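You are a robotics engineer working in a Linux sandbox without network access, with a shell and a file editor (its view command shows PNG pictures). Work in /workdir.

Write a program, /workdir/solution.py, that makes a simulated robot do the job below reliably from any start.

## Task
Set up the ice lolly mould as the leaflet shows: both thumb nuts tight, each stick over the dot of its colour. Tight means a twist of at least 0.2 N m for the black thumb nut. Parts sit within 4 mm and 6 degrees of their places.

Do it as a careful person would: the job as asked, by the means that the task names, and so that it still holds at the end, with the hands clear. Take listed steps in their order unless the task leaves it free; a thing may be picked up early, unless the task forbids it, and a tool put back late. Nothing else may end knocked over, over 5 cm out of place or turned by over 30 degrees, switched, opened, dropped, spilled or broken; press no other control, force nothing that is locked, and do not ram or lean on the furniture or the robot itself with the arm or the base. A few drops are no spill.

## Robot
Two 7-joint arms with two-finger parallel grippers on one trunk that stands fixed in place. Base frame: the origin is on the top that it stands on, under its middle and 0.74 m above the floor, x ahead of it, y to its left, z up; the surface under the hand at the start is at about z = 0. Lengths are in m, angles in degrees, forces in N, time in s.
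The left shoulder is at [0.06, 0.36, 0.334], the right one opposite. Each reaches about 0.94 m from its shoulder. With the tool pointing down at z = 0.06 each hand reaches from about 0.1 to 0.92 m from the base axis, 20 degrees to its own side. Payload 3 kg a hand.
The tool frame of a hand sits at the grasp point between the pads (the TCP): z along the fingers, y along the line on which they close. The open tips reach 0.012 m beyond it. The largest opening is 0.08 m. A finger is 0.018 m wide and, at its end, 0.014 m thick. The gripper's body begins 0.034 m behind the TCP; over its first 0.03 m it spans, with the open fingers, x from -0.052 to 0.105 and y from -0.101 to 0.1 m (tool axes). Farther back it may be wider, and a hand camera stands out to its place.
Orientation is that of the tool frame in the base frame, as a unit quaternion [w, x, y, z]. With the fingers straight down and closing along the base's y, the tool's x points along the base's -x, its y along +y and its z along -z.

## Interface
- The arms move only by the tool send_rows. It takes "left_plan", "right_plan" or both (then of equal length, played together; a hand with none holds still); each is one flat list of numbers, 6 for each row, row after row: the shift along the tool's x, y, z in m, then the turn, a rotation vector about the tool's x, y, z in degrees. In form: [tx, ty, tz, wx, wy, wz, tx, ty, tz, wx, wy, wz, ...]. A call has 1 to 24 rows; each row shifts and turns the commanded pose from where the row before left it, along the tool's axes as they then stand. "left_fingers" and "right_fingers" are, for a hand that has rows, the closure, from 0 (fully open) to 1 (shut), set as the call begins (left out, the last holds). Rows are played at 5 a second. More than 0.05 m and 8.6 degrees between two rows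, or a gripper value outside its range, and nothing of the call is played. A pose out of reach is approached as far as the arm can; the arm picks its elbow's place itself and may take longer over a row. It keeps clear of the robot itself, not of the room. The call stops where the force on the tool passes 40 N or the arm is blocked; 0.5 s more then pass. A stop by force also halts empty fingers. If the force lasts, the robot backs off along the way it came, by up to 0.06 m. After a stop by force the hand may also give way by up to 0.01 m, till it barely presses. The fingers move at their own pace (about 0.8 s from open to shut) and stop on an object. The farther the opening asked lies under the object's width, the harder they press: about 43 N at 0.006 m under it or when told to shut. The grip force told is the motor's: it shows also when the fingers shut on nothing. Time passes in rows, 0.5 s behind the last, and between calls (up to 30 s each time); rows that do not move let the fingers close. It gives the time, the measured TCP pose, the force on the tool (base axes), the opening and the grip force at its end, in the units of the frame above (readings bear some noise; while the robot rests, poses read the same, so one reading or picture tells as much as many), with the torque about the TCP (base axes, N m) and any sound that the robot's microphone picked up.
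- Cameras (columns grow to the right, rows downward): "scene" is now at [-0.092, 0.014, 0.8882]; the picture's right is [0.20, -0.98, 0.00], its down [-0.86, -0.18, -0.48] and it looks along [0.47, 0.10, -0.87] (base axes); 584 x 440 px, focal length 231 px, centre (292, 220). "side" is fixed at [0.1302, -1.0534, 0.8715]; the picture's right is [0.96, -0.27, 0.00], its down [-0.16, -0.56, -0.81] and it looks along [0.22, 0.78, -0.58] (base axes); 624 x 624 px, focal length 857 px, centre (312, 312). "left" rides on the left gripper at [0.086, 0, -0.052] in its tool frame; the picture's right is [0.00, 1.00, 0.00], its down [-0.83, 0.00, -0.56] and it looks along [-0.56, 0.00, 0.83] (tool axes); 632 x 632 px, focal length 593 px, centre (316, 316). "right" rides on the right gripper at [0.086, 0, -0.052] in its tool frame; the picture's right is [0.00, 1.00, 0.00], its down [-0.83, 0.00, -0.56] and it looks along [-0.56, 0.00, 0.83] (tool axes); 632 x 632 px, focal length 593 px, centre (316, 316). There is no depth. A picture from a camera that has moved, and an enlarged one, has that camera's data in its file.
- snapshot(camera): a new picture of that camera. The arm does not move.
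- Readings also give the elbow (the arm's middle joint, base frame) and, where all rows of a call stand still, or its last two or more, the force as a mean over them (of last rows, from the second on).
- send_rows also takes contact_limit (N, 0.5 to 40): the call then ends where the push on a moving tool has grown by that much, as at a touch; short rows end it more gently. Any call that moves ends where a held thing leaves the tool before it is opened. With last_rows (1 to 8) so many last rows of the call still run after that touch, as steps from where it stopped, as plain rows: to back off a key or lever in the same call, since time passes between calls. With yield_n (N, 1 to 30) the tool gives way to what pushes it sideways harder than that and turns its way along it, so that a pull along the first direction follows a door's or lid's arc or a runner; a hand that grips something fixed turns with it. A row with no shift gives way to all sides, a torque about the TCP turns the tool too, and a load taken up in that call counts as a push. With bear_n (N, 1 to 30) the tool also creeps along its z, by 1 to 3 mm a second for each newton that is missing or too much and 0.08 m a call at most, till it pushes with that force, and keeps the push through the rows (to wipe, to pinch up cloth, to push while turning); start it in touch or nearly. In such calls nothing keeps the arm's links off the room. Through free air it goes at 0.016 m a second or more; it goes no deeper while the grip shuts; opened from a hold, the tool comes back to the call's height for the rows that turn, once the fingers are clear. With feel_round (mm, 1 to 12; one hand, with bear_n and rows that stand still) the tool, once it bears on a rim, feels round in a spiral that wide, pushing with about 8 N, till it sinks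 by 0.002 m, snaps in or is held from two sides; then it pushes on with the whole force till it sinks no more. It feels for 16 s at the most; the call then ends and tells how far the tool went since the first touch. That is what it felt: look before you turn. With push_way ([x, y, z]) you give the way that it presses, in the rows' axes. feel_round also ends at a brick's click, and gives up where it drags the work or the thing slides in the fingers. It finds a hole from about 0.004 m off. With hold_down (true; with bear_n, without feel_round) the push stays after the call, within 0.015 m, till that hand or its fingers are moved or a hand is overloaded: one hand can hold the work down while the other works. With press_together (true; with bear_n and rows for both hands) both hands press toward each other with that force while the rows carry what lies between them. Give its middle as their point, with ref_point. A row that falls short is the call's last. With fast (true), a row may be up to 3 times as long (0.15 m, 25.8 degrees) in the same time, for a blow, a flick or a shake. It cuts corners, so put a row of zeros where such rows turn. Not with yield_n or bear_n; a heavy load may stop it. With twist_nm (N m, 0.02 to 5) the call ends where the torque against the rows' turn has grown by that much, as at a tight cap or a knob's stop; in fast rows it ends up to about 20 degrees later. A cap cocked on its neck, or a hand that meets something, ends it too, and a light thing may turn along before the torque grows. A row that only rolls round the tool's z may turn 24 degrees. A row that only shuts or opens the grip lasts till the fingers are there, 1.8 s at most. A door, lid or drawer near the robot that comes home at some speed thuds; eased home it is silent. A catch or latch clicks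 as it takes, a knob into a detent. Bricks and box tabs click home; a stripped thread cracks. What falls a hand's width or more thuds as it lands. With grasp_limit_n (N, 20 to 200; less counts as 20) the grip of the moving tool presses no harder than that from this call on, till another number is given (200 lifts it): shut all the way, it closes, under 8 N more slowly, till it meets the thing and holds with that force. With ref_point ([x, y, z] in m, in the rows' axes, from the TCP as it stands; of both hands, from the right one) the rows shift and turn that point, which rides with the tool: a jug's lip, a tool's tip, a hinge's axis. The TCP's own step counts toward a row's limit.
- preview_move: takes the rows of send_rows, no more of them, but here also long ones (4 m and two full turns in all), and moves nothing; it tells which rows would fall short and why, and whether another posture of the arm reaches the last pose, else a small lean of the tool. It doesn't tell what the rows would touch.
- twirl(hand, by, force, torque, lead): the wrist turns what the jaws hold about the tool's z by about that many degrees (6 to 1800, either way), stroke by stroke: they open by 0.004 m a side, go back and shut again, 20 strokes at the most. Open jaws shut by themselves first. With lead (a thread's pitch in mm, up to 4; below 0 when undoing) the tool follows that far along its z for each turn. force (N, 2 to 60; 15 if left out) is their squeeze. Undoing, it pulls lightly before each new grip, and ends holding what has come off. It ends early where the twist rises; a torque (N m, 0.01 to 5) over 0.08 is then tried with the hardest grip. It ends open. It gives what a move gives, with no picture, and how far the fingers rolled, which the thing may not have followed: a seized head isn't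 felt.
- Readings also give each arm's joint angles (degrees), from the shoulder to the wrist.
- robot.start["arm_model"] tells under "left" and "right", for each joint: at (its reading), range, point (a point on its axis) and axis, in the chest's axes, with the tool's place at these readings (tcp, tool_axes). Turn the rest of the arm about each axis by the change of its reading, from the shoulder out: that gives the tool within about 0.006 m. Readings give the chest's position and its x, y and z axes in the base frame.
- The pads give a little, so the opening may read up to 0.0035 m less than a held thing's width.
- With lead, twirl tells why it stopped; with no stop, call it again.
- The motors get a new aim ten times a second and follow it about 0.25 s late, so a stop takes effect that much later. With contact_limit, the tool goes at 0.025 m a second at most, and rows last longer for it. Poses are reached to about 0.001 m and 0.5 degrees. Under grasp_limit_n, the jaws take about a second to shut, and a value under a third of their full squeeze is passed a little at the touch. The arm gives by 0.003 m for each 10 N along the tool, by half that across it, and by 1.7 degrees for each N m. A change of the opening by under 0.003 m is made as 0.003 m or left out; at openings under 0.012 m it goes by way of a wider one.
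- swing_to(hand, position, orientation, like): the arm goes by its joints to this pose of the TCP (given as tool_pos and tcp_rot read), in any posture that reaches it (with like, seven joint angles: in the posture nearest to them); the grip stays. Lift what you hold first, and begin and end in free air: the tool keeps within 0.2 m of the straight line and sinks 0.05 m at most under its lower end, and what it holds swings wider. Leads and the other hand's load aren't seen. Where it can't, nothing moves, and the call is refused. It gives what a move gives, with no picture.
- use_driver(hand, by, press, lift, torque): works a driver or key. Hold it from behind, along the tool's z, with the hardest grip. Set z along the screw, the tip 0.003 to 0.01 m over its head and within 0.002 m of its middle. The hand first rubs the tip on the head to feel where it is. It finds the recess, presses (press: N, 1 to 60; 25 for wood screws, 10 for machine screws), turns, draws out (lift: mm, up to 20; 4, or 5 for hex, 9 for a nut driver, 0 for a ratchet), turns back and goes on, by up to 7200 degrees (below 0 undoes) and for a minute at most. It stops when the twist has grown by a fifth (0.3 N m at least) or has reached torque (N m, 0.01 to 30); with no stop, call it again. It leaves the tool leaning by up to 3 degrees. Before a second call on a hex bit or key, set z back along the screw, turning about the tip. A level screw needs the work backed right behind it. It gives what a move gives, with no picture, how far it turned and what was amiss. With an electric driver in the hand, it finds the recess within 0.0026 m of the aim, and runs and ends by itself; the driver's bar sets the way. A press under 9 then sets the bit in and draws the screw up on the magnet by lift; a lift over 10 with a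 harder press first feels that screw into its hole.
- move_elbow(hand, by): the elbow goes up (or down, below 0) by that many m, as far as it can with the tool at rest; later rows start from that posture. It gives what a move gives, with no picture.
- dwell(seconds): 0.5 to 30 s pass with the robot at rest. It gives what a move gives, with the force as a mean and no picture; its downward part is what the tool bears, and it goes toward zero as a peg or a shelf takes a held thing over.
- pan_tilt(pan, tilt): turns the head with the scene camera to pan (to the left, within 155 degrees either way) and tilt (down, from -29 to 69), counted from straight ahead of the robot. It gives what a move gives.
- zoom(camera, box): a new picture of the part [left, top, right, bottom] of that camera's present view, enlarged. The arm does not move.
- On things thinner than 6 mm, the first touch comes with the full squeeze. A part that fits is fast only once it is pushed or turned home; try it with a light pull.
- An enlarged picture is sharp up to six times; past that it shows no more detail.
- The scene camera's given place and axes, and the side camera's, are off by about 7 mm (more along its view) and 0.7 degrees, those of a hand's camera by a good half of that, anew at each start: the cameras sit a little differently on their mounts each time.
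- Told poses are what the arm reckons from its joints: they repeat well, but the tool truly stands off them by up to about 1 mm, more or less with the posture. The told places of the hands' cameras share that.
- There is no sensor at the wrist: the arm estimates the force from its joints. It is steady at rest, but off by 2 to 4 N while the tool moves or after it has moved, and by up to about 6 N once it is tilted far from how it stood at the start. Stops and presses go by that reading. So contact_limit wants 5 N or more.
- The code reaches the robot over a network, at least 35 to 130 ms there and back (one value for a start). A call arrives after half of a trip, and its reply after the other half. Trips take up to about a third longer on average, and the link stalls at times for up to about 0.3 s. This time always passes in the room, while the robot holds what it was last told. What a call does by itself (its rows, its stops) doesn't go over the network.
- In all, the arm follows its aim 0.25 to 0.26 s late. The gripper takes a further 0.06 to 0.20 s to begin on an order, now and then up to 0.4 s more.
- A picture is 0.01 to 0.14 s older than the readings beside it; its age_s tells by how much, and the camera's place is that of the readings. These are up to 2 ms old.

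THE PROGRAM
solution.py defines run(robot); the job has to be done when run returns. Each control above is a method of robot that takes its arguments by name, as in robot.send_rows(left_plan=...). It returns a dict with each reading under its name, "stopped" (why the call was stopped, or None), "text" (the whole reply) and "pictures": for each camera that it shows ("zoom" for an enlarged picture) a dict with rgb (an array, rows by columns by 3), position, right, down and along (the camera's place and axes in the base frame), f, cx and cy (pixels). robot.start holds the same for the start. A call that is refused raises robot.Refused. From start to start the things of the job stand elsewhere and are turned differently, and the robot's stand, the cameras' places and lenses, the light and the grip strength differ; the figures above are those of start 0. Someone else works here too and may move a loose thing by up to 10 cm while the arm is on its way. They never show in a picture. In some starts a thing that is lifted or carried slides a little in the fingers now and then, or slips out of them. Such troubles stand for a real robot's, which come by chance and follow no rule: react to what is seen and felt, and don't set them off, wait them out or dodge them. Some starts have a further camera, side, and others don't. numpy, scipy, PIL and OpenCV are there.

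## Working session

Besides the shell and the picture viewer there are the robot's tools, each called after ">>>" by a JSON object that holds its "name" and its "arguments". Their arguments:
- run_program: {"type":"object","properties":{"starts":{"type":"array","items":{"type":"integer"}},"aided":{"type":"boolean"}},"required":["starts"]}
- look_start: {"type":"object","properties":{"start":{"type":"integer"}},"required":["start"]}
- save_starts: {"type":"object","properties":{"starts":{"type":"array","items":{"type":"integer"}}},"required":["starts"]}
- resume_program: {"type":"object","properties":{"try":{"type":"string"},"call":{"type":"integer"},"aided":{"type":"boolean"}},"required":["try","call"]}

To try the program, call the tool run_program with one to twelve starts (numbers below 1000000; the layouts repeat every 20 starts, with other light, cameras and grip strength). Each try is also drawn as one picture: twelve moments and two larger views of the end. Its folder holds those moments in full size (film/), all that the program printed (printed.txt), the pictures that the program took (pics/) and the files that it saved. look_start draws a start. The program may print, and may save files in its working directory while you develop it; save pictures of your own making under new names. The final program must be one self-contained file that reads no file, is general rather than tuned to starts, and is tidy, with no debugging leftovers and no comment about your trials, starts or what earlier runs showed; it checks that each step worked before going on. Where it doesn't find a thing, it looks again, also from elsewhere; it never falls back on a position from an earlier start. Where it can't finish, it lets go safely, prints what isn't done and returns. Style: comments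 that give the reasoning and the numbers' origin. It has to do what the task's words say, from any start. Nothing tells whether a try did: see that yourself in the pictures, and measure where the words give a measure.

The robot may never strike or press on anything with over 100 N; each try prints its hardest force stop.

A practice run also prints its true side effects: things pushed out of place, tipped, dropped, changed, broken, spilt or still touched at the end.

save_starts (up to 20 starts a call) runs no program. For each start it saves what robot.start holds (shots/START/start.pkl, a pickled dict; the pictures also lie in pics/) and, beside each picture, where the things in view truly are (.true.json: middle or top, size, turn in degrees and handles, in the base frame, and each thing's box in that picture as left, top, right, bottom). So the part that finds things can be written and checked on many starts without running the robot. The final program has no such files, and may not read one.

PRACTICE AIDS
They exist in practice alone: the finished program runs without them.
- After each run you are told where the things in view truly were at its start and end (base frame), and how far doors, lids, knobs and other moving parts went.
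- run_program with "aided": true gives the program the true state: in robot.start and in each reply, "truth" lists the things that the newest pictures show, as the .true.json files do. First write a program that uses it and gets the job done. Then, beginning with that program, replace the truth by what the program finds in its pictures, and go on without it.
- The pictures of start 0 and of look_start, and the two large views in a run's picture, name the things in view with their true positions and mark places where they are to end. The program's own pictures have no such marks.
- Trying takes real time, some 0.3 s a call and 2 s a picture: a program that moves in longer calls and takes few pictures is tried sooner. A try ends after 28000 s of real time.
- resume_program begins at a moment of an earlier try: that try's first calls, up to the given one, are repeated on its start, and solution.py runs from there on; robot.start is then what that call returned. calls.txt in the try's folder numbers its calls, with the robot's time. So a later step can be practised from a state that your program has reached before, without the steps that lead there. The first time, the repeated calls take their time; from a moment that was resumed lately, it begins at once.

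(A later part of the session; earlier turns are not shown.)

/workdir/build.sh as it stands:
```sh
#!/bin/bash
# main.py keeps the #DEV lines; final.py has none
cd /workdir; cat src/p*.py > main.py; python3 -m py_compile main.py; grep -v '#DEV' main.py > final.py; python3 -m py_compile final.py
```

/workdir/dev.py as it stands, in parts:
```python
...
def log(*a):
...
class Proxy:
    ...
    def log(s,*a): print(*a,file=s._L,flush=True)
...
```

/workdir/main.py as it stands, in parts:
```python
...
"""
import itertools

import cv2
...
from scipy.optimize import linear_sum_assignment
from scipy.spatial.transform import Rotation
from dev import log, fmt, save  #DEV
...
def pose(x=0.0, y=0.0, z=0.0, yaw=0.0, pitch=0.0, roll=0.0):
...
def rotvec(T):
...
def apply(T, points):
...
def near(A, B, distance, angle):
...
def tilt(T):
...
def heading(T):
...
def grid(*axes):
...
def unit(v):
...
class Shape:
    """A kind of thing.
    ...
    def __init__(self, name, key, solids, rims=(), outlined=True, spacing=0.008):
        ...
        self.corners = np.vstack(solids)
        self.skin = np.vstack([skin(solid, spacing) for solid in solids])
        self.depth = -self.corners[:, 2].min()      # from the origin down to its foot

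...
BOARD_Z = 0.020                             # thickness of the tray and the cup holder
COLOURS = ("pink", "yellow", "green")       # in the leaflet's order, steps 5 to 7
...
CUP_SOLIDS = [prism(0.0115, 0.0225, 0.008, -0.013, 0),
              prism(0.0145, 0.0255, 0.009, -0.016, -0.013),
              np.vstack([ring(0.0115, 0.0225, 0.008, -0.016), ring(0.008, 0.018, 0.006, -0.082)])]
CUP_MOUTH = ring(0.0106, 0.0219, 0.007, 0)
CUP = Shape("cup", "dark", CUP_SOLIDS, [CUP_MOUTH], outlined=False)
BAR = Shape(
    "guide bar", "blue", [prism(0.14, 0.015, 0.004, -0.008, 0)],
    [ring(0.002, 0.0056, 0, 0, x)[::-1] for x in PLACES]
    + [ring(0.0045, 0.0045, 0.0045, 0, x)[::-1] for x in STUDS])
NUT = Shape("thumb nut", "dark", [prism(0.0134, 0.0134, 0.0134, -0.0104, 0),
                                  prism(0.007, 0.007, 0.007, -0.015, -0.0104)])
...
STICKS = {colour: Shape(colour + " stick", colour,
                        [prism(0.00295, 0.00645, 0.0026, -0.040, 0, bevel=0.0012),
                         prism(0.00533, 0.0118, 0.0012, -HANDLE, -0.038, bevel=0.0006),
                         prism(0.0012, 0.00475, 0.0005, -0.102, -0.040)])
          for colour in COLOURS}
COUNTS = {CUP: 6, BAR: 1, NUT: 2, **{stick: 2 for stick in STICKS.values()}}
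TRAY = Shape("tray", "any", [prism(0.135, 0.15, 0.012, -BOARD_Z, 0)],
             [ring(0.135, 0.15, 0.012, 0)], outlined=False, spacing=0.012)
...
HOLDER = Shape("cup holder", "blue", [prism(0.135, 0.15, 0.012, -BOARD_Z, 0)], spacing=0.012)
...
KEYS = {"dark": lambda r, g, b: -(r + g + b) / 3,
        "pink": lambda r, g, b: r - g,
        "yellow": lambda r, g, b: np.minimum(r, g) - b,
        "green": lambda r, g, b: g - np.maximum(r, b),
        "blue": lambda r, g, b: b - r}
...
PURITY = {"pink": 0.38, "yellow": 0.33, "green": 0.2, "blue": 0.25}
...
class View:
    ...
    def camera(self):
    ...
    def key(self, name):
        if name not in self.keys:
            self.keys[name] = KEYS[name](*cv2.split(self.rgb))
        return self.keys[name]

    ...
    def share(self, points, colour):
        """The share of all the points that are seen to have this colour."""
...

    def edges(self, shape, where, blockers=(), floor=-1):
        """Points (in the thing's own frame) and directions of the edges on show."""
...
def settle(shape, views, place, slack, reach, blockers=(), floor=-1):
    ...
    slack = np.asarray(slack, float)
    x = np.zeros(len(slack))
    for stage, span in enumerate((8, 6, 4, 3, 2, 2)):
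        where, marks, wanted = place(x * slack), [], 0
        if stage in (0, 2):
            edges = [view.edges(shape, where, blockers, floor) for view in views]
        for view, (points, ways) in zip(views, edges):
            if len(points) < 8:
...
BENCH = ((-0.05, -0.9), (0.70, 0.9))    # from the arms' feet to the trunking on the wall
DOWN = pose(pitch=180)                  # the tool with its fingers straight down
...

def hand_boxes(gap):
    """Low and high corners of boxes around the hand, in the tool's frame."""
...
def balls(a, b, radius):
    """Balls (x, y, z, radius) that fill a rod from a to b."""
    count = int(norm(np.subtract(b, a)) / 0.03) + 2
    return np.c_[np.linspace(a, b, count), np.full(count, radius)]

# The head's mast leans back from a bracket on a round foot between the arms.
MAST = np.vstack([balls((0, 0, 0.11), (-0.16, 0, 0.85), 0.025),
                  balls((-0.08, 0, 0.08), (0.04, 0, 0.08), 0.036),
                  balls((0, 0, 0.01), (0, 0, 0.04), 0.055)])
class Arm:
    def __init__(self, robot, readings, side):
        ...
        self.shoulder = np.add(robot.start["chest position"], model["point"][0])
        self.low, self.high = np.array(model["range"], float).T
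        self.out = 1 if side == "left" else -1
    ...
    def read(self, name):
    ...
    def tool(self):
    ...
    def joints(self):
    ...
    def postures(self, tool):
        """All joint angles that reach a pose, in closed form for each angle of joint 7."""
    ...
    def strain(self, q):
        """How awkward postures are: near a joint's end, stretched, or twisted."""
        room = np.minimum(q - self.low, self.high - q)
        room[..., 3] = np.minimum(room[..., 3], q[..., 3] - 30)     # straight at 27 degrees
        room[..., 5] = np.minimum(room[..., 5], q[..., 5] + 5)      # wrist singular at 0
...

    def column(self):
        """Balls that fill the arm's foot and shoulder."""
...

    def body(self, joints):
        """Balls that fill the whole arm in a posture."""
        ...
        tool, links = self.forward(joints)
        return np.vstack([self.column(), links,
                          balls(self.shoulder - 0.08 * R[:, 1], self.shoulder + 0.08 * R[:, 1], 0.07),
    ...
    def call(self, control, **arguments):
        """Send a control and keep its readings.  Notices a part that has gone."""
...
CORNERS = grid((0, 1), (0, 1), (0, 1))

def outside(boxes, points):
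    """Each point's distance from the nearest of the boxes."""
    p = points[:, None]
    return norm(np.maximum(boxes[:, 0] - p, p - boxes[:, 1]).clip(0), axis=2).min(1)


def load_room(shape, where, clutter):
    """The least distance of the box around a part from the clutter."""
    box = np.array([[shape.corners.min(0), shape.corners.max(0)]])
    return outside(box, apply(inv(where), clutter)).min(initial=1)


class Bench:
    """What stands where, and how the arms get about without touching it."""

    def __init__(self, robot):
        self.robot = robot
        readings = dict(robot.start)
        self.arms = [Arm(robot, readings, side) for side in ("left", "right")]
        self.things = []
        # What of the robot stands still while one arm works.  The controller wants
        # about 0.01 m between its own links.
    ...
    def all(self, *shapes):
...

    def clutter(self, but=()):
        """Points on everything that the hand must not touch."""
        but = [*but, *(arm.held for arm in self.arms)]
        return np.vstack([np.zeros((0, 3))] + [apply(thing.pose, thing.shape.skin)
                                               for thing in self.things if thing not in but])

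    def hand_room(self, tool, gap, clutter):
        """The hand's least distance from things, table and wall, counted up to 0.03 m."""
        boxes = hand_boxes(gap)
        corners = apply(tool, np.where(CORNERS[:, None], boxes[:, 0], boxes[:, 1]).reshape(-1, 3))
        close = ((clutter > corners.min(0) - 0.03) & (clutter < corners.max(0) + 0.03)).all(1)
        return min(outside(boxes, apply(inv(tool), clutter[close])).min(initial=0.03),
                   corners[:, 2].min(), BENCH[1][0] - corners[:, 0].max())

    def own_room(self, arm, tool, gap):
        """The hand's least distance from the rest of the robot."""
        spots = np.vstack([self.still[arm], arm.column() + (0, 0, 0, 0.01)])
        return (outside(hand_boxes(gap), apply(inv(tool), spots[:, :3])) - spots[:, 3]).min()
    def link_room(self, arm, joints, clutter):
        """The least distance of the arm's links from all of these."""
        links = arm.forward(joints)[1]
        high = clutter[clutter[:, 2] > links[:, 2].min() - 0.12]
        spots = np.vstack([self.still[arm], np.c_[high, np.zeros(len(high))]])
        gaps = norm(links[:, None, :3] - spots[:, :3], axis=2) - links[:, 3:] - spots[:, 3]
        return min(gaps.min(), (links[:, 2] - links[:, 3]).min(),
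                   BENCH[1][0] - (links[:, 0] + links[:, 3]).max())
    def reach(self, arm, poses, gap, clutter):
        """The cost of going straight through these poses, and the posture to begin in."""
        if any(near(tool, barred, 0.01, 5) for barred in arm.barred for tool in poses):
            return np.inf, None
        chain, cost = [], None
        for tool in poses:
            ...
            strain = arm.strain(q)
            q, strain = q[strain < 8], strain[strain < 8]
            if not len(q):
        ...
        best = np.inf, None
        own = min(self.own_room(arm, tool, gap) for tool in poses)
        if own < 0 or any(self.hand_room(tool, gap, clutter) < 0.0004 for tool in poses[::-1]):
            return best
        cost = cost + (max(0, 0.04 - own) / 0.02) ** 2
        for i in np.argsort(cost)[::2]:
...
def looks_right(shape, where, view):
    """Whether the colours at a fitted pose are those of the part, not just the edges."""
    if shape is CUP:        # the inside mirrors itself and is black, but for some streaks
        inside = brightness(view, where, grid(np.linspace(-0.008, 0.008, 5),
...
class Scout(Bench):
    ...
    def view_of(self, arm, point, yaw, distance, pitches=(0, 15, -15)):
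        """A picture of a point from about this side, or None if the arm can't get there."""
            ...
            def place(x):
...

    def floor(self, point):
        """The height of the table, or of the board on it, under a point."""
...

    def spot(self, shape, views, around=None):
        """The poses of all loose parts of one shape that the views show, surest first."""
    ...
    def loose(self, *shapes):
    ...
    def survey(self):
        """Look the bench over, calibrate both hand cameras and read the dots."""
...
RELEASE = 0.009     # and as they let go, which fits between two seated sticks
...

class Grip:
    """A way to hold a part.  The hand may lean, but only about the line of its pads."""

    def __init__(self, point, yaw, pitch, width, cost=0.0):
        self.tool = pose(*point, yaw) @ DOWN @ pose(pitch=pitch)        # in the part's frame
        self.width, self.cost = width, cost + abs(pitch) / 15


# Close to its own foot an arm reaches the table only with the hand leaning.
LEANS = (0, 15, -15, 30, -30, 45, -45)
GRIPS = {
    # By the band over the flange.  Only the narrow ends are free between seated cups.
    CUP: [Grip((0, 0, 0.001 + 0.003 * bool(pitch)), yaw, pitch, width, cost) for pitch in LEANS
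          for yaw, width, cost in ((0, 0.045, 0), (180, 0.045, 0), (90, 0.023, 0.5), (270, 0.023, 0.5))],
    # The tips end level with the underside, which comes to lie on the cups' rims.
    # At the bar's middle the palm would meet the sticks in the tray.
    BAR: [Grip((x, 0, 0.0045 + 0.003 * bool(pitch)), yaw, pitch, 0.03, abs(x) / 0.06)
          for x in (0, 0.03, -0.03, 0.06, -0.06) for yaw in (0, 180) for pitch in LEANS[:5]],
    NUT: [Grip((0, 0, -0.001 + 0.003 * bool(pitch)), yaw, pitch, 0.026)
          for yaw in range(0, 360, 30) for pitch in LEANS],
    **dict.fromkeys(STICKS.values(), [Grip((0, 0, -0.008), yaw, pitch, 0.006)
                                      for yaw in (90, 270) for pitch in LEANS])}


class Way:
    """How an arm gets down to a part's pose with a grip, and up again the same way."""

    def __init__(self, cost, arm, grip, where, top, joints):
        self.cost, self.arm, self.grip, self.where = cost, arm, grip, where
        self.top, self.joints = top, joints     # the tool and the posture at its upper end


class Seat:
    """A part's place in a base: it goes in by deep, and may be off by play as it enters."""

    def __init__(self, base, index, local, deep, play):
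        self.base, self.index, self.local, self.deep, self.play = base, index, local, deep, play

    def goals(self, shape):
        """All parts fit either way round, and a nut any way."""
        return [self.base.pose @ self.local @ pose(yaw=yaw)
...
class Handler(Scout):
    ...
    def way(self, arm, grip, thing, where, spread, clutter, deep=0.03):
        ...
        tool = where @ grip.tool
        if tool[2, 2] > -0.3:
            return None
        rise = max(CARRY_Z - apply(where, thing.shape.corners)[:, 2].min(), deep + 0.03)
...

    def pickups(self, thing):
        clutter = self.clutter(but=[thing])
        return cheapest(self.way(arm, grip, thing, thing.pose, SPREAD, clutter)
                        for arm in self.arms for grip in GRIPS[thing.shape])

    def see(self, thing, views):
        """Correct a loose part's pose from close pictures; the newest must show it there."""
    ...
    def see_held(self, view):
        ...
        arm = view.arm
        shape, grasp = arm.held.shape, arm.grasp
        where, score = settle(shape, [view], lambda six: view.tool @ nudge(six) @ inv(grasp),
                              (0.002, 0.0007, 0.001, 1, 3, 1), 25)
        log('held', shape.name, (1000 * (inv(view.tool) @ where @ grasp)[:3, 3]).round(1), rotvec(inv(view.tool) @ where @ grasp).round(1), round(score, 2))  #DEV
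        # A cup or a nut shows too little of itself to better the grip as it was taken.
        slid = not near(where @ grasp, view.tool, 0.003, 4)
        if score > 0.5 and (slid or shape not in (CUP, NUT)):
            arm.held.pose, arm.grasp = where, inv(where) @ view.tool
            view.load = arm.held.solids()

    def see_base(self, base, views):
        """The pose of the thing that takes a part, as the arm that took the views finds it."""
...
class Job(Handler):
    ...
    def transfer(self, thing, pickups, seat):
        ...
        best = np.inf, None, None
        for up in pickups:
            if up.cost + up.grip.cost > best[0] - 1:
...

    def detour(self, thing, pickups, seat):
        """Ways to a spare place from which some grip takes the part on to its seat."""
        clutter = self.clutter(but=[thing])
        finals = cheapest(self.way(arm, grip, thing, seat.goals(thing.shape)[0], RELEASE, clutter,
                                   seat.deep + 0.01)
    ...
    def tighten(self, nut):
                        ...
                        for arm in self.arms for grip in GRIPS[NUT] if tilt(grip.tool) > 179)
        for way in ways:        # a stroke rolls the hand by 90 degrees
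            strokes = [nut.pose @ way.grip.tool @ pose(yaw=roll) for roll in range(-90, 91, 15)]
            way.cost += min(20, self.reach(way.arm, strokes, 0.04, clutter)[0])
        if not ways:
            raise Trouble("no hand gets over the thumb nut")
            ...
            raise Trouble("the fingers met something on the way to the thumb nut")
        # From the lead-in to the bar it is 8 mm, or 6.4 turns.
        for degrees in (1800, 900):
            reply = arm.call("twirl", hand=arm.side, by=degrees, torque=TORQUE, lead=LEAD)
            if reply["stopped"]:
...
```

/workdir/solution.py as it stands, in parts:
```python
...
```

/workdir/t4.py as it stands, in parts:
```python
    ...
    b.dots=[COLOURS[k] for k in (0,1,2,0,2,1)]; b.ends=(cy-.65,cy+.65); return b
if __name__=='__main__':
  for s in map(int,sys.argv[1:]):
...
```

```bash
cd /workdir && export OMP_NUM_THREADS=1 && cat > t5.py <<'E'
from off import *
b,_=at('runs/016_start7',495)
for f in sorted(glob.glob('runs/016_start7/*twirl.pkl')):
    v=load(b,f); print(f[-14:-10],v.arm.side,fmt(v.tool),v.arm.joints.round(),[(t['centre'],t['yaw'],t['foot_top_z']) for t in v.truth if t['name'].endswith('nut') and t['centre'][2]>.05])
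E
python3 t5.py; grep -n twirl runs/016_start7/calls.txt | cut -c1-250; ls runs/016_start7 | grep -v -e snap -e state
```

```text
0303 left (289.5 -125.6 181.3 y26.7 t179.8) [ 67.  11.  -2. 130.   0.  40. -89.] [([0.289, -0.125, 0.114], -116.0, [0.107, 0.122])]
0310 left (287.0 -124.3 160.4 y-114.2 t179.6) [  -3.   35.   70.  127.  -46.   49. -198.] [([0.287, -0.125, 0.107], 99.0, [0.1, 0.115])]
0337 left (286.7 -124.9 173.6 y116.5 t179.9) [ 66.  11.  -1. 130.   0.  39.   1.] [([0.287, -0.125, 0.107], 99.0, [0.1, 0.115])]
0343 left (285.7 -124.7 158.9 y-67.0 t179.5) [  23.   17.   41.  130.  -18.   38. -169.] [([0.286, -0.125, 0.107], -132.0, [0.099, 0.114])]
0374 right (302.6 127.0 181.6 y-63.5 t179.7) [ 65.  12.  -2. 128.   0.  40. -53.] [([0.286, -0.125, 0.107], -132.0, [0.099, 0.114]), ([0.303, 0.127, 0.114], -154.0, [0.107, 0.122])]
0381 right (302.7 126.5 160.2 y105.7 t179.1) [114.  22. -50. 127.  27.  42. 119.] [([0.286, -0.125, 0.107], -132.0, [0.099, 0.114]), ([0.303, 0.127, 0.107], 17.0, [0.1, 0.115])]
0407 right (302.9 126.9 173.1 y-93.7 t179.8) [ 63.  12.   0. 128.  -0.  40. -23.] [([0.286, -0.125, 0.107], -132.0, [0.099, 0.114]), ([0.303, 0.127, 0.107], 17.0, [0.1, 0.115])]
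0413 right (301.9 126.4 159.6 y-97.8 t179.9) [ 66.  14.  -2. 129.   1.  38. -19.] [([0.286, -0.125, 0.107], -132.0, [0.099, 0.114]), ([0.302, 0.127, 0.107], -166.0, [0.099, 0.114])]
306:306 540.7 s twirl
307:307 602.3 s twirl
340:340 681.1 s twirl
377:377 801.8 s twirl
378:378 865.1 s twirl
410:410 947.6 s twirl
calls.txt
film
film.png
log.txt
pics
printed.txt
solution.py
start.pkl
```

```bash
cd /workdir && export OMP_NUM_THREADS=1 && cat > e1.py <<'E'
from off import sub
import re
def cut(f,a,b,new):
    s=open(f).read(); i=s.index(a); j=s.index(b,i) if b else len(s); open(f,'w').write(s[:i]+new+s[j:])
P1,P2,P3,P4,P5,P6,P7=[f'src/{n}.py' for n in 'p1_parts p2_vision p3_arm p4_plan p5_find p6_handle p7_job'.split()]
if __name__=='__main__':
  sub(P1,'import itertools\n','import functools\nimport itertools\n')
  sub(P1,'''CUP = Shape("cup", "dark", CUP_SOLIDS, [CUP_MOUTH], outlined=False)
''','''CUP = Shape("cup", "dark", CUP_SOLIDS, [CUP_MOUTH], outlined=False)
CUP_SIDE = Shape("cup", "any", CUP_SOLIDS)      # as it looks where its mouth doesn't show
''')
  sub(P2,'''            self.keys[name] = KEYS[name](*cv2.split(self.rgb))
''','''            key = KEYS[name](*cv2.split(self.rgb))
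            # Against a stick, the differences among all other things must count for nothing.
            self.keys[name] = (key - PURITY[name] / 2 * self.rgb.max(2)).clip(0) if name in COLOURS else key
''')
  sub(P2,'''    def edges(self, shape''','''    def aspect(self, shape, where):
        """The shape as this camera has it: from under 20 degrees a cup's mouth is a sliver."""
        eye = unit(apply(inv(where), self.camera[:3, 3]))
        return CUP_SIDE if shape is CUP and (eye[2] < 0.34 or tilt(where) > 25) else shape

    def edges(self, shape''')
  sub(P2,'''    x = np.zeros(len(slack))
''','''    x = np.zeros(len(slack))
    aspects = [view.aspect(shape, place(x)) for view in views]
''')
  sub(P2,'''[view.edges(shape, where, blockers, floor) for view in views]
        for view, (points, ways) in zip(views, edges):''','''[view.edges(shape, where, blockers, floor) for view, shape in zip(views, aspects)]
        for view, shape, (points, ways) in zip(views, aspects, edges):''')
  cut(P5,'    def floor(self','    def spot(','')
  sub(P4,'''    def hand_room(''','''    def floor(self, points):
        """The height of the table, or of the board on it, under each point."""
        height = np.zeros(np.shape(points)[:-1])
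        for board in self.all(TRAY, HOLDER):
            over = np.abs(apply(inv(board.pose), points)) < board.shape.corners.max(0)
            height = np.where(over[..., 0] & over[..., 1], BOARD_Z, height)
        return height

    def hand_room(''')
  sub(P4,'corners[:, 2].min(), BENCH','(corners[:, 2] - self.floor(corners)).min(), BENCH')
  sub(P4,'''        if any(near(tool, barred, 0.01, 5) for barred in arm.barred for tool in poses):
            return np.inf, None
''','''        if (any(self.hand_room(tool, gap, clutter) < 0.0004 for tool in poses[::-1])
                or any(near(tool, barred, 0.01, 5) for barred in arm.barred for tool in poses)):
            return np.inf, None
''')
  sub(P4,'''        if own < 0 or any(self.hand_room(tool, gap, clutter) < 0.0004 for tool in poses[::-1]):''','''        if own < 0:''')
  sub(P5,'''    if shape is CUP:        # the inside''','''    if view.aspect(shape, where) is CUP_SIDE:       # a mirror has no colour of its own
        return True
    if shape is CUP:        # the inside''')
  cut(P6,'class Grip:','class Way:','''class Grip:
    """A way to hold a part.  The hand may lean, but only about the line of its pads.

    at: a pose in the part's frame, with y along that line.  The fingers' corners come
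    down to its origin, and go past it sideways by no more than past.
    """

    def __init__(self, at, lean, width, cost=0.0, past=1.0):
        c, s = np.cos(np.radians(lean)), np.sin(np.radians(lean))
        aside = np.sign(s) * max(0, 0.012 * abs(s) + 0.009 * abs(c) - past)
        self.tool = at @ pose(aside, 0, 0.012 * c + 0.009 * abs(s)) @ DOWN @ pose(pitch=lean)
        self.at, self.lean, self.width = at, lean, width
        self.cost = cost + abs(lean) / 15


# Close to its own foot an arm reaches the table only with the hand leaning.  A part
# that lies is taken at 40 to 50 degrees, since the hand can then lean back as far to
# stand it up.  The grips beyond 60 degrees serve to lay it down somewhere better.
LEANS = (0, 10, -10, 20, -20, 25, -25, 30, -30, 40, -40, 45, -45, 50, -50, 60, -60)
ACROSS = (70, -70, 90, -90, 110, -110, 130, -130)
GRIPS = {
    # By the band over the flange.  Only the narrow ends are free between seated cups.
    CUP: [Grip(pose(0, 0, -0.011, yaw), lean, 0.045, 0, 0.011)
          for yaw in (0, 180) for lean in LEANS + ACROSS[:4]]
    + [Grip(pose(0, 0, -0.011, yaw), lean, 0.023, 0.5) for yaw in (90, 270) for lean in LEANS + ACROSS[:4]]
    + [Grip(pose(0, 0, -0.06, yaw), lean, width, 0, 0.007) for lean in ACROSS
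       for yaw, width in ((0, 0.0415), (180, 0.0415), (90, 0.0205), (270, 0.0205))],
    # The tips end just short of the underside, which comes to lie on the cups' rims.
    # At the bar's middle the palm would meet the sticks in the tray.
    BAR: [Grip(pose(x, 0, -0.0068, yaw), lean, 0.03, abs(x) / 0.06 + 5 * (abs(x) > 0.06))
          for x in (0, 0.03, -0.03, 0.06, -0.06, 0.1, -0.1) for yaw in (0, 180)
          for lean in (0, 15, -15, 30, -30, 45, -45)],
    NUT: [Grip(pose(0, 0, -0.013, yaw), lean, 0.026, 0, 0.012)
          for yaw in range(0, 360, 15) for lean in LEANS[:-2]],
    # By the handle's faces; lying flat it offers only the edges of handle and blade.
    **dict.fromkeys(STICKS.values(), [
        Grip(pose(0, 0, -0.02, yaw), lean, 0.006, 0, 0.005 if abs(lean) > 35 else 1)
        for yaw in (90, 270) for lean in LEANS + ACROSS] + [
        Grip(pose(0, 0, z, yaw), lean, width, 1, 0.0027) for yaw in (0, 180)
        for z, width, leans in ((-0.026, 0.013, LEANS[9:] + ACROSS[:6]),
                                (-0.068, 0.0095, ACROSS), (-0.1, 0.0095, ACROSS)) for lean in leans])}
GRIPS = {shape: sorted(grips, key=lambda grip: grip.cost) for shape, grips in GRIPS.items()}


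''')
  cut(P6,'    def pickups(','    def see(','''    def pickups(self, thing):
        """A function that gives the way of an arm and a grip to a loose part."""
        clutter = self.clutter(but=[thing])
        return functools.cache(lambda arm, grip: self.way(arm, grip, thing, thing.pose, SPREAD, clutter))

''')
  sub(P6,'''        shape, grasp = arm.held.shape, arm.grasp
''','''        shape, grasp = arm.held.shape, arm.grasp
        if shape in STICKS.values():        # it may have swivelled: find where its colour ends
            def ending(swivel):
                where = view.tool @ pose(pitch=swivel) @ inv(grasp)
                corner = np.copysign(0.00475, apply(inv(where), view.camera[:3, 3])[1]) * (arm.width < 0.008)
                before, beyond = (view.share(apply(where, grid([0], [corner], -shape.depth + way * np.arange(1, 9))),
                                             shape.key) for way in (0.0015, -0.0015))
                return before - beyond - abs(swivel) / 100

            grasp = grasp @ pose(pitch=-max(np.arange(-20, 20, 0.5), key=ending))
''')
  sub(P6,'''(1000 * (inv(view.tool) @ where @ grasp)[:3, 3]).round(1), rotvec(inv(view.tool) @ where @ grasp)''','''(1000 * (inv(view.tool) @ where @ arm.grasp)[:3, 3]).round(1), rotvec(inv(view.tool) @ where @ arm.grasp)''')
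  cut(P7,'        for up in pickups:','    def detour','''        for grip, arm in itertools.product(GRIPS[thing.shape], self.arms):
            up = 2 * grip.cost < best[0] - 0.5 and pickups(arm, grip)
            if up and up.cost + grip.cost < best[0] - 0.5:
                for down in cheapest(self.way(arm, grip, thing, goal, RELEASE, clutter, seat.deep + 0.01)
                                     for goal in seat.goals(thing.shape))[:1]:
                    best = min(best, (up.cost + down.cost, up, down), key=lambda entry: entry[0])
        return best

''')
  sub(P7,'''        finals = cheapest(''','''        pickups = cheapest(pickups(arm, grip) for arm in self.arms for grip in GRIPS[thing.shape])
        finals = cheapest(''')
  cut(P7,'        for way in ways:        # a stroke','        if not ways:','''        for way in ways:        # a stroke rolls the hand on by up to half a turn
            strokes = [nut.pose @ way.grip.tool @ pose(yaw=roll) for roll in range(0, 181, 15)]
            way.cost += sum(min(10, self.reach(way.arm, strokes[:count], 0.04, clutter)[0])
                            for count in (7, 10, 13))
''')
  sub(P7,'''        # From the lead-in to the bar it is 8 mm, or 6.4 turns.
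        for degrees in (1800, 900):
            reply = arm.call("twirl", hand=arm.side, by=degrees,''','''        # From the lead-in to the bar it is 8 mm, or 6.4 turns; a call lasts for two or three.
        for _ in range(5):
            reply = arm.call("twirl", hand=arm.side, by=1800,''')
E
python3 e1.py && ./build.sh && (python3 t4k.py 1 4 11 16 5 7 > a.txt 2>&1 & python3 t4k.py 18 19 6 12 0 9 > b.txt 2>&1; wait; cat a.txt b.txt)
```

```text
Still running in the background as job /tmp/bash_jobs.1000/bffde09144dc (pid 3756).
```

```bash
cd /workdir && cat a.txt b.txt; ps aux | grep t4k | head -3
```

```text
1 | l0/1.1+0.0 l0/0.1+0.0 l0/0.5+1.4 l10/3.2+1.2 l25/2.9+2.5 r40/8.3+5.5 | r0/1.0+4.2 | r30/2.9+3.1 Tl35.2 r25/5.4+1.8 Tl1.3 | r20/1.5+2.4 r30/2.1+3.0 | r10/0.8+1.4 r30/2.5+2.7 | r10/0.7+2.5 r25/1.8+2.6 57 swings 148s
4 | l0/0.0+0.0 l0/0.0+0.0 l0/0.1+0.4 r0/1.9+0.7 l20/2.2+1.4 r0/5.5>0.5 l0/0.0+1.9 | r0/2.9+2.7 | l10/1.8+0.7 Tr0.2 l25/8.5+1.9 Tl6.8 | r10/0.7+2.1 r25/1.7+2.5 | r0/0.0+0.7 l0/1.9+0.0 | r0/0.4+1.9 r20/1.8+2.0 69 swings 101s
11 | l0/0.0+0.0 l0/0.0+0.2 l10/1.2+0.8 r0/3.2+0.2 r25/1.9+1.7 l40/4.6>3.5 l10/0.7+0.7 | r0/1.5+1.0 | l20/2.1+1.3 Tl1.3 l25/5.6+2.3 Tl31.4 | r0/0.4+1.2 r40/2.7+3.4 | r0/0.5+0.9 l0/0.9+0.9 | r0/0.2+0.1 r20/1.5+2.2 62 swings 91s
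16 | l0/0.1+0.0 l0/0.6+0.0 l0/0.7+0.0 l10/1.3+0.7 r10/0.8+1.2 l20/4.4+1.4 | r0/1.1+1.7 | r20/4.1+1.3 Tl10.4 [no hand gets at the thumb nut] [no hand gets at the thumb nut] [no hand gets at the thumb nut] [no hand gets at the thumb nut] 37 swings 135s
5 | r0/0.6+0.5 r0/0.8+1.0 l0/0.0+3.2 l30/2.3+3.2 r40/3.9+3.7 l40/7.6+6.5 | r0/2.8+1.6 | l10/0.7+1.0 Tr1.6 r0/1.0+1.4 Tr27.6 | r0/0.0+0.0 r0/0.2+1.1 | r0/0.0+0.0 r0/0.0+1.6 | r0/0.1+0.0 r0/1.7+0.0 61 swings 139s
7 | l0/0.0+0.0 l0/0.0+0.0 l0/0.0+0.0 l0/0.0+0.2 r0/0.4+0.0 r25/3.2+1.7 | r0/1.8+1.0 | l0/0.0+0.0 Tl1.6 l10/1.5+0.8 Tr1.6 | l0/0.1+0.0 r0/0.1+0.6 | l0/0.0+0.1 l0/0.0+0.4 | r0/0.0+0.1 l0/0.7+0.1 59 swings 35s
18 | l0/0.2+0.0 l0/0.4+0.9 l10/0.7+2.0 l0/0.6+2.8 l0/0.0+3.8 r20/5.1>1.8 l0/0.0+5.1 | r45/9.5+4.0 | l10/2.6+0.7 Tl1.6 l25/3.6+4.0 Tl17.8 | r10/0.7+2.5 l0/4.1+0.4 | l0/0.8+0.1 l10/1.1+1.9 | r25/1.8+2.8 r20/1.4+4.9 73 swings 175s
19 | r0/1.5+0.7 l20/1.4+2.1 l25/1.7+2.9 l30/2.5+3.7 l40/2.8+4.1 l45/5.1>3.0 r25/1.7+4.4 | r0/1.1+2.6 | l10/0.7+1.3 Tr7.1 r10/1.4+1.2 Tr7.8 | r0/0.3+0.0 r0/0.4+0.1 | r0/0.0+0.1 r0/0.2+0.2 | r0/0.1+0.1 r10/0.7+0.7 51 swings 151s
6 | l0/0.0+0.4 r0/0.1+0.7 l10/1.0+1.0 l10/0.7+1.6 r30/3.8+2.7 l50/5.2>3.9 r0/0.0+0.0 | l0/1.0+2.0 | l0/0.0+0.0 Tl0.0 r0/0.1+1.9 Tl15.4 | r0/0.1+0.0 r10/0.7+1.5 | r0/0.0+0.0 r0/0.2+0.6 | r0/0.2+0.0 r0/0.8+0.0 63 swings 94s
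12 | r0/0.0+0.0 l0/1.0+0.2 l10/0.7+0.8 r20/1.8+1.4 l20/2.7+1.4 l50/6.4>3.9 r0/0.0+0.4 | l0/1.0+1.5 | l0/0.1+0.0 Tl0.1 r10/0.7+1.2 Tl15.7 | r0/0.0+0.0 r0/0.8+0.4 | r0/0.5+0.0 l0/0.5+0.1 | l0/0.0+0.7 r0/0.9+0.0 64 swings 83s
0 | r0/0.0+0.0 r0/0.0+0.0 l0/0.2+0.0 r0/1.0+0.2 l10/4.1+0.7 l40/7.2+3.3 | l0/1.3+1.9 | l0/0.0+0.6 Tr1.6 l25/2.5+2.5 Tr21.4 | r0/0.0+0.1 l0/0.0+1.4 | l0/0.0+0.0 r0/1.1+0.0 | r0/0.2+0.0 l0/0.0+0.3 62 swings 80s
9 | l0/0.0+0.0 l0/0.2+0.0 l0/0.0+0.0 l0/0.2+0.0 l10/4.2+0.7 r40/3.1+3.0 | r0/2.4+1.6 | l10/2.1+0.8 Tl4.3 l25/7.9+1.7 Tr0.1 | r10/0.8+1.3 r25/1.9+2.5 | r0/0.3+0.1 l10/1.8+0.7 | r0/0.3+0.8 r20/1.8+1.7 56 swings 77s
agent     3890  0.0  0.0   4320  2680 ?        S    17:48   0:00 grep t4k
```

```bash
cd /workdir && export OMP_NUM_THREADS=1 && cat > t6.py <<'E'
from t4 import *
b=world(16); th=min(b.all(NUT),key=lambda t:norm(t.pose[:2,3]-(.06,-.36)))
print([fmt(t.pose) for t in b.all(NUT,TRAY,FRAME)])
b.things=[t for t in b.things if t is th or t.shape not in (CUP,NUT,BAR)]
import cProfile,pstats
pr=cProfile.Profile(); pr.enable()
p=b.pickups(th); W=cheapest(p(a,g) for a in b.arms for g in GRIPS[NUT]); pr.disable()
print([(w.arm.side,round(heading(w.grip.at)),w.grip.lean,round(w.cost,1)) for w in W])
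pstats.Stats(pr).sort_stats('cumtime').print_stats(12)
cl=b.clutter(but=[th])
for a in b.arms:
    rows=[]
    for g in GRIPS[NUT]:
        T=th.pose@g.tool; gap=g.width+SPREAD; q=a.postures(T)
        if not len(q): continue
        st=a.strain(q); i=np.argsort(st)[:30]; i=i[np.isfinite(st[i])]
        if not len(i): continue
        lr=np.array([b.link_room(a,q[k],cl) for k in i]); k=np.argmin(st[i]+((.04-lr).clip(0)/.02)**2)
        hr,ow=b.hand_room(T,gap,cl),b.own_room(a,T,gap)
        if hr<.0004: continue
        rows.append((st[i[k]]+(max(0,.04-lr[k])/.02)**2+(max(0,.04-ow)/.02)**2,f'   {a.side} yaw{heading(g.at):.0f} p{g.lean} strain{st[i[k]]:.1f} link{lr[k]:.3f} hand{hr:.3f} own{ow:.3f} {q[i[k]].round()}'))
    for r in sorted(rows)[:4]: print(r[1])
E
python3 t6.py | cut -c1-150 | grep -v '^$'
```

```text
['(365.0 -234.0 0.0 y-87.0 t0.0)', '(259.6 -570.4 20.0 y-100.0 t0.0)', '(191.0 -477.0 35.0 y-100.0 t0.0)', '(177.0 -555.0 35.0 y-100.0 t0.0)']
[]
         1244060 function calls in 6.232 seconds
   Ordered by: cumulative time
   List reduced from 138 to 12 due to restriction <12>
   ncalls  tottime  percall  cumtime  percall filename:lineno(function)
        1    0.000    0.000    6.232    6.232 /workdir/main.py:1234(cheapest)
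        1    0.001    0.001    6.232    6.232 {built-in method builtins.sorted}
      721    0.004    0.000    6.231    0.009 /workdir/t6.py:7(<genexpr>)
      720    0.004    0.000    6.227    0.009 /workdir/main.py:1263(<lambda>)
      720    0.062    0.000    6.223    0.009 /workdir/main.py:1241(way)
     1392    0.075    0.000    3.484    0.003 /workdir/main.py:784(reach)
     9836    1.015    0.000    2.552    0.000 /workdir/main.py:717(outside)
     1880    0.004    0.000    2.495    0.001 {built-in method builtins.any}
     5240    0.012    0.000    2.493    0.000 /workdir/main.py:786(<genexpr>)
     3848    0.484    0.000    2.482    0.001 /workdir/main.py:762(hand_room)
     5310    0.010    0.000    2.346    0.000 {built-in method builtins.min}
     6960    0.025    0.000    2.247    0.000 /workdir/main.py:1252(<genexpr>)
   left yaw-165 p40 strain1.2 link-0.014 hand0.002 own-0.060 [  64.   74.   21.   63.  -51.    8. -154.]
   left yaw-165 p45 strain1.9 link-0.014 hand0.002 own-0.060 [  59.   78.   28.   60.  -76.    7. -137.]
   left yaw-165 p50 strain2.4 link-0.014 hand0.002 own-0.060 [  53.   84.   41.   57. -103.    9. -124.]
   left yaw-150 p25 strain2.0 link-0.043 hand0.002 own-0.041 [  62.   79.   38.   52.  -61.   39. -143.]
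   right yaw-135 p0 strain4.8 link0.089 hand0.002 own0.035 [ -68.   12.    4.  169. -133.    1.  -56.]
   right yaw-150 p0 strain4.8 link0.089 hand0.001 own0.023 [ -68.   12.    4.  169. -133.    1.  -41.]
   right yaw60 p25 strain4.5 link0.042 hand0.002 own0.004 [-156.   78.   71.  169.  -87.   90.   50.]
   right yaw-30 p50 strain2.8 link0.096 hand0.002 own-0.008 [-10.  24. -54. 169.  74.  67. -11.]
```

```bash
cd /workdir && export OMP_NUM_THREADS=1 && cat > e2.py <<'E'
from e1 import *
cut(P4,'def outside(','class Bench','''def outside(boxes, points):
    """Each point's distance from the nearest of the boxes."""
    p, boxes = np.ascontiguousarray(points.T), boxes[..., None]
    beyond = np.maximum(np.maximum(boxes[:, 0] - p, p - boxes[:, 1]), 0)
    return np.sqrt((beyond ** 2).sum(1).min(0))


def box_room(boxes, where, clutter):
    """The least distance of boxes from the clutter, up to 0.03 m, and their corners."""
    corners = apply(where, np.where(CORNERS[:, None], boxes[:, 0], boxes[:, 1]).reshape(-1, 3))
    low, high = corners.min(0) - 0.03, corners.max(0) + 0.03
    close = clutter[slice(*np.searchsorted(clutter[:, 1], (low[1], high[1])))]
    close = close[(close[:, 2] > low[2]) & (close[:, 0] > low[0]) & (close[:, 0] < high[0])]
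    return outside(boxes, (close - where[:3, 3]) @ where[:3, :3]).min(initial=0.03), corners


def load_room(shape, where, clutter):
    return box_room(shape.box[None], where, clutter)[0]


''')
sub(P1,'''        self.skin = np''','''        self.box = np.array([self.corners.min(0), self.corners.max(0)])
        self.skin = np''')
sub(P1,'-self.corners[:, 2].min()      #','-self.box[0, 2]        #')
cut(P4,'    def clutter(','    def floor(','''    def clutter(self, but=()):
        """Points on everything that the hand must not touch, in the order of their y."""
        but = [*but, *(arm.held for arm in self.arms)]
        points = np.vstack([np.zeros((0, 3))] + [apply(thing.pose, thing.shape.skin)
                                                 for thing in self.things if thing not in but])
        return np.asfortranarray(points[np.argsort(points[:, 1])])

''')
sub(P4,'board.shape.corners.max(0)','board.shape.box[1]')
cut(P4,'        boxes = hand_boxes(gap)\n','    def own_room','''        room, corners = box_room(hand_boxes(gap), tool, clutter)
        return min(room, (corners[:, 2] - self.floor(corners)).min(), BENCH[1][0] - corners[:, 0].max())

''')
cut(P4,'        high = clutter[','        return min(gaps','''        low, high = links[:, :3].min(0) - 0.11, links[:, :3].max(0) + 0.11
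        close = clutter[(clutter[:, 2] > low[2]) & (clutter[:, 0] < high[0])]
        spots = np.vstack([self.still[arm], np.c_[close, np.zeros(len(close))]])
        gaps = cdist(links[:, :3], spots[:, :3]) - links[:, 3:] - spots[:, 3]
''')
sub(P1,'from scipy.spatial.transform','from scipy.spatial.distance import cdist\nfrom scipy.spatial.transform')
sub(P3,'def hand_boxes','@functools.cache\ndef hand_boxes')
cut(P3,'    count = int(norm(np.subtract','\n\n# The head','''    span = np.subtract(b, a)
    count = int(norm(span) / 0.03) + 2
    rod = np.full((count, 4), radius)
    rod[:, :3] = a + np.arange(count)[:, None] / (count - 1) * span
    return rod
''')
cut(P3,'    def column(','    def body','')
sub(P3,'self.column()','self.column'); sub(P4,'arm.column()','arm.column')
sub(P3,'''        self.low, self.high =''','''        self.column = balls(self.shoulder * (1, 1, 0), self.shoulder, 0.075)
        self.low, self.high =''')
sub(P3,'''        room[..., 3] = np.minimum(room[..., 3], q''','''        room[..., 3] = np.minimum(room[..., 3] + 2, q''')
sub(P4,'q[strain < 8], strain[strain < 8]','q[strain < 10], strain[strain < 10]'); sub(P4,'0.1, 8)','0.1, 10)')
cut(P4,'        if (any(self.hand_room','        chain, cost','''        if (any(self.hand_room(tool, gap, clutter) < 0.0004 for tool in poses[::-1])
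                or any(near(tool, barred, 0.01, 5) for barred in arm.barred for tool in poses)):
            return np.inf, None
        own = min(self.own_room(arm, tool, gap) for tool in poses)
        if own < 0 or not np.isfinite(arm.strain(arm.postures(poses[-1]))).any():
            return np.inf, None
''')
cut(P4,'        own = min(self.own_room(arm, tool, gap) for tool in poses)\n        if own < 0:','        cost = cost + (max','')
sub(P6,'''        if tool[2, 2] > -0.3:
''','''        if tool[2, 2] > -0.3 or self.hand_room(tool, grip.width + spread, clutter) < 0.0004:
''')
E
python3 e2.py; ./build.sh; python3 t6.py | cut -c1-150 | grep -v '^$'
```

```text
['(365.0 -234.0 0.0 y-87.0 t0.0)', '(259.6 -570.4 20.0 y-100.0 t0.0)', '(191.0 -477.0 35.0 y-100.0 t0.0)', '(177.0 -555.0 35.0 y-100.0 t0.0)']
[('right', 60, 25, np.float64(8.7))]
         651681 function calls (651679 primitive calls) in 1.158 seconds
   Ordered by: cumulative time
   List reduced from 160 to 12 due to restriction <12>
   ncalls  tottime  percall  cumtime  percall filename:lineno(function)
        1    0.000    0.000    1.156    1.156 /workdir/main.py:1244(cheapest)
        1    0.000    0.000    1.156    1.156 {built-in method builtins.sorted}
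      721    0.002    0.000    1.156    0.002 /workdir/t6.py:7(<genexpr>)
      720    0.002    0.000    1.154    0.002 /workdir/main.py:1273(<lambda>)
      720    0.017    0.000    1.153    0.002 /workdir/main.py:1251(way)
     3666    0.015    0.000    0.668    0.000 /workdir/main.py:774(hand_room)
      495    0.004    0.000    0.646    0.001 /workdir/main.py:794(reach)
     5646    0.182    0.000    0.530    0.000 /workdir/main.py:727(box_room)
      982    0.001    0.000    0.439    0.000 {built-in method builtins.any}
     3441    0.002    0.000    0.437    0.000 /workdir/main.py:796(<genexpr>)
     8568    0.243    0.000    0.311    0.000 /workdir/main.py:720(outside)
4653/4651    0.003    0.000    0.299    0.000 {built-in method builtins.min}
   left yaw-165 p40 strain1.2 link-0.014 hand0.002 own-0.060 [  64.   74.   21.   63.  -51.    8. -154.]
   left yaw-165 p45 strain1.9 link-0.014 hand0.002 own-0.060 [  59.   78.   28.   60.  -76.    7. -137.]
   left yaw-165 p50 strain2.4 link-0.014 hand0.002 own-0.060 [  53.   84.   41.   57. -103.    9. -124.]
   left yaw-150 p25 strain2.0 link-0.043 hand0.002 own-0.041 [  62.   79.   38.   52.  -61.   39. -143.]
   right yaw-135 p0 strain4.0 link0.089 hand0.002 own0.035 [ -83.   12.   16.  171. -126.    4.  -66.]
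   right yaw-150 p0 strain4.0 link0.089 hand0.001 own0.023 [ -83.   12.   16.  171. -126.    4.  -52.]
   right yaw90 p25 strain3.3 link0.039 hand0.002 own0.007 [ 81.  68. -68. 171.  82.  72. -70.]
   right yaw60 p25 strain2.9 link0.042 hand0.002 own0.004 [ 69.  66. -72. 169.  82.  77. -52.]
```

```bash
cd /workdir
cat > sol_stat.py <<'E'
import sys,traceback,os
os.environ['OMP_NUM_THREADS']='1'
sys.path.insert(0,'/workdir')
from main import *
import dev
def closeups(b,robot,t):
    robot.tag='fallen'; n=0
    for yaw in (0,90,-90,45,-45,135,-135):
        for a in sorted(b.arms,key=lambda a:abs(norm(a.shoulder[:2]-t['centre'][:2])-.4)):
            if n<3 and b.view_of(a,np.array(t['centre']),yaw,.26,(5,20,34,50)): n+=1; break
def run(robot):
    robot=dev.Proxy(robot); b=Job(robot); robot.tag='survey'; b.tight=[]; n=0; seen=set()
    try:
      b.survey()
      while b.undone() and n<10:
        _,step,what=b.undone()[0]
        try:
            robot.tag=getattr(what,'name','twirl').split()[-1]; step(what)
        except Trouble as e:
            log('TROUBLE',e); n+=1; robot.tag='review'
            if any(a.held for a in b.arms): break
            if str(e).startswith('no '):
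                if what is BAR: break
                if what in COUNTS: COUNTS[what]-=1; b.things=[t for t in b.things if t not in b.loose(what)]
                else: b.tight.append(what)
                continue
            b.recover(); robot.snapshot(camera='scene')
            for t in robot.truth:
                if t.get('tilt',0)>12 and tuple(t['centre']) not in seen:
                    seen.add(tuple(t['centre'])); log('FALLEN',t); closeups(b,robot,t)
    except Exception: log(traceback.format_exc()); print(traceback.format_exc()[-200:])
E
cp sol_stat.py solution.py
```

```text
(no output)
```

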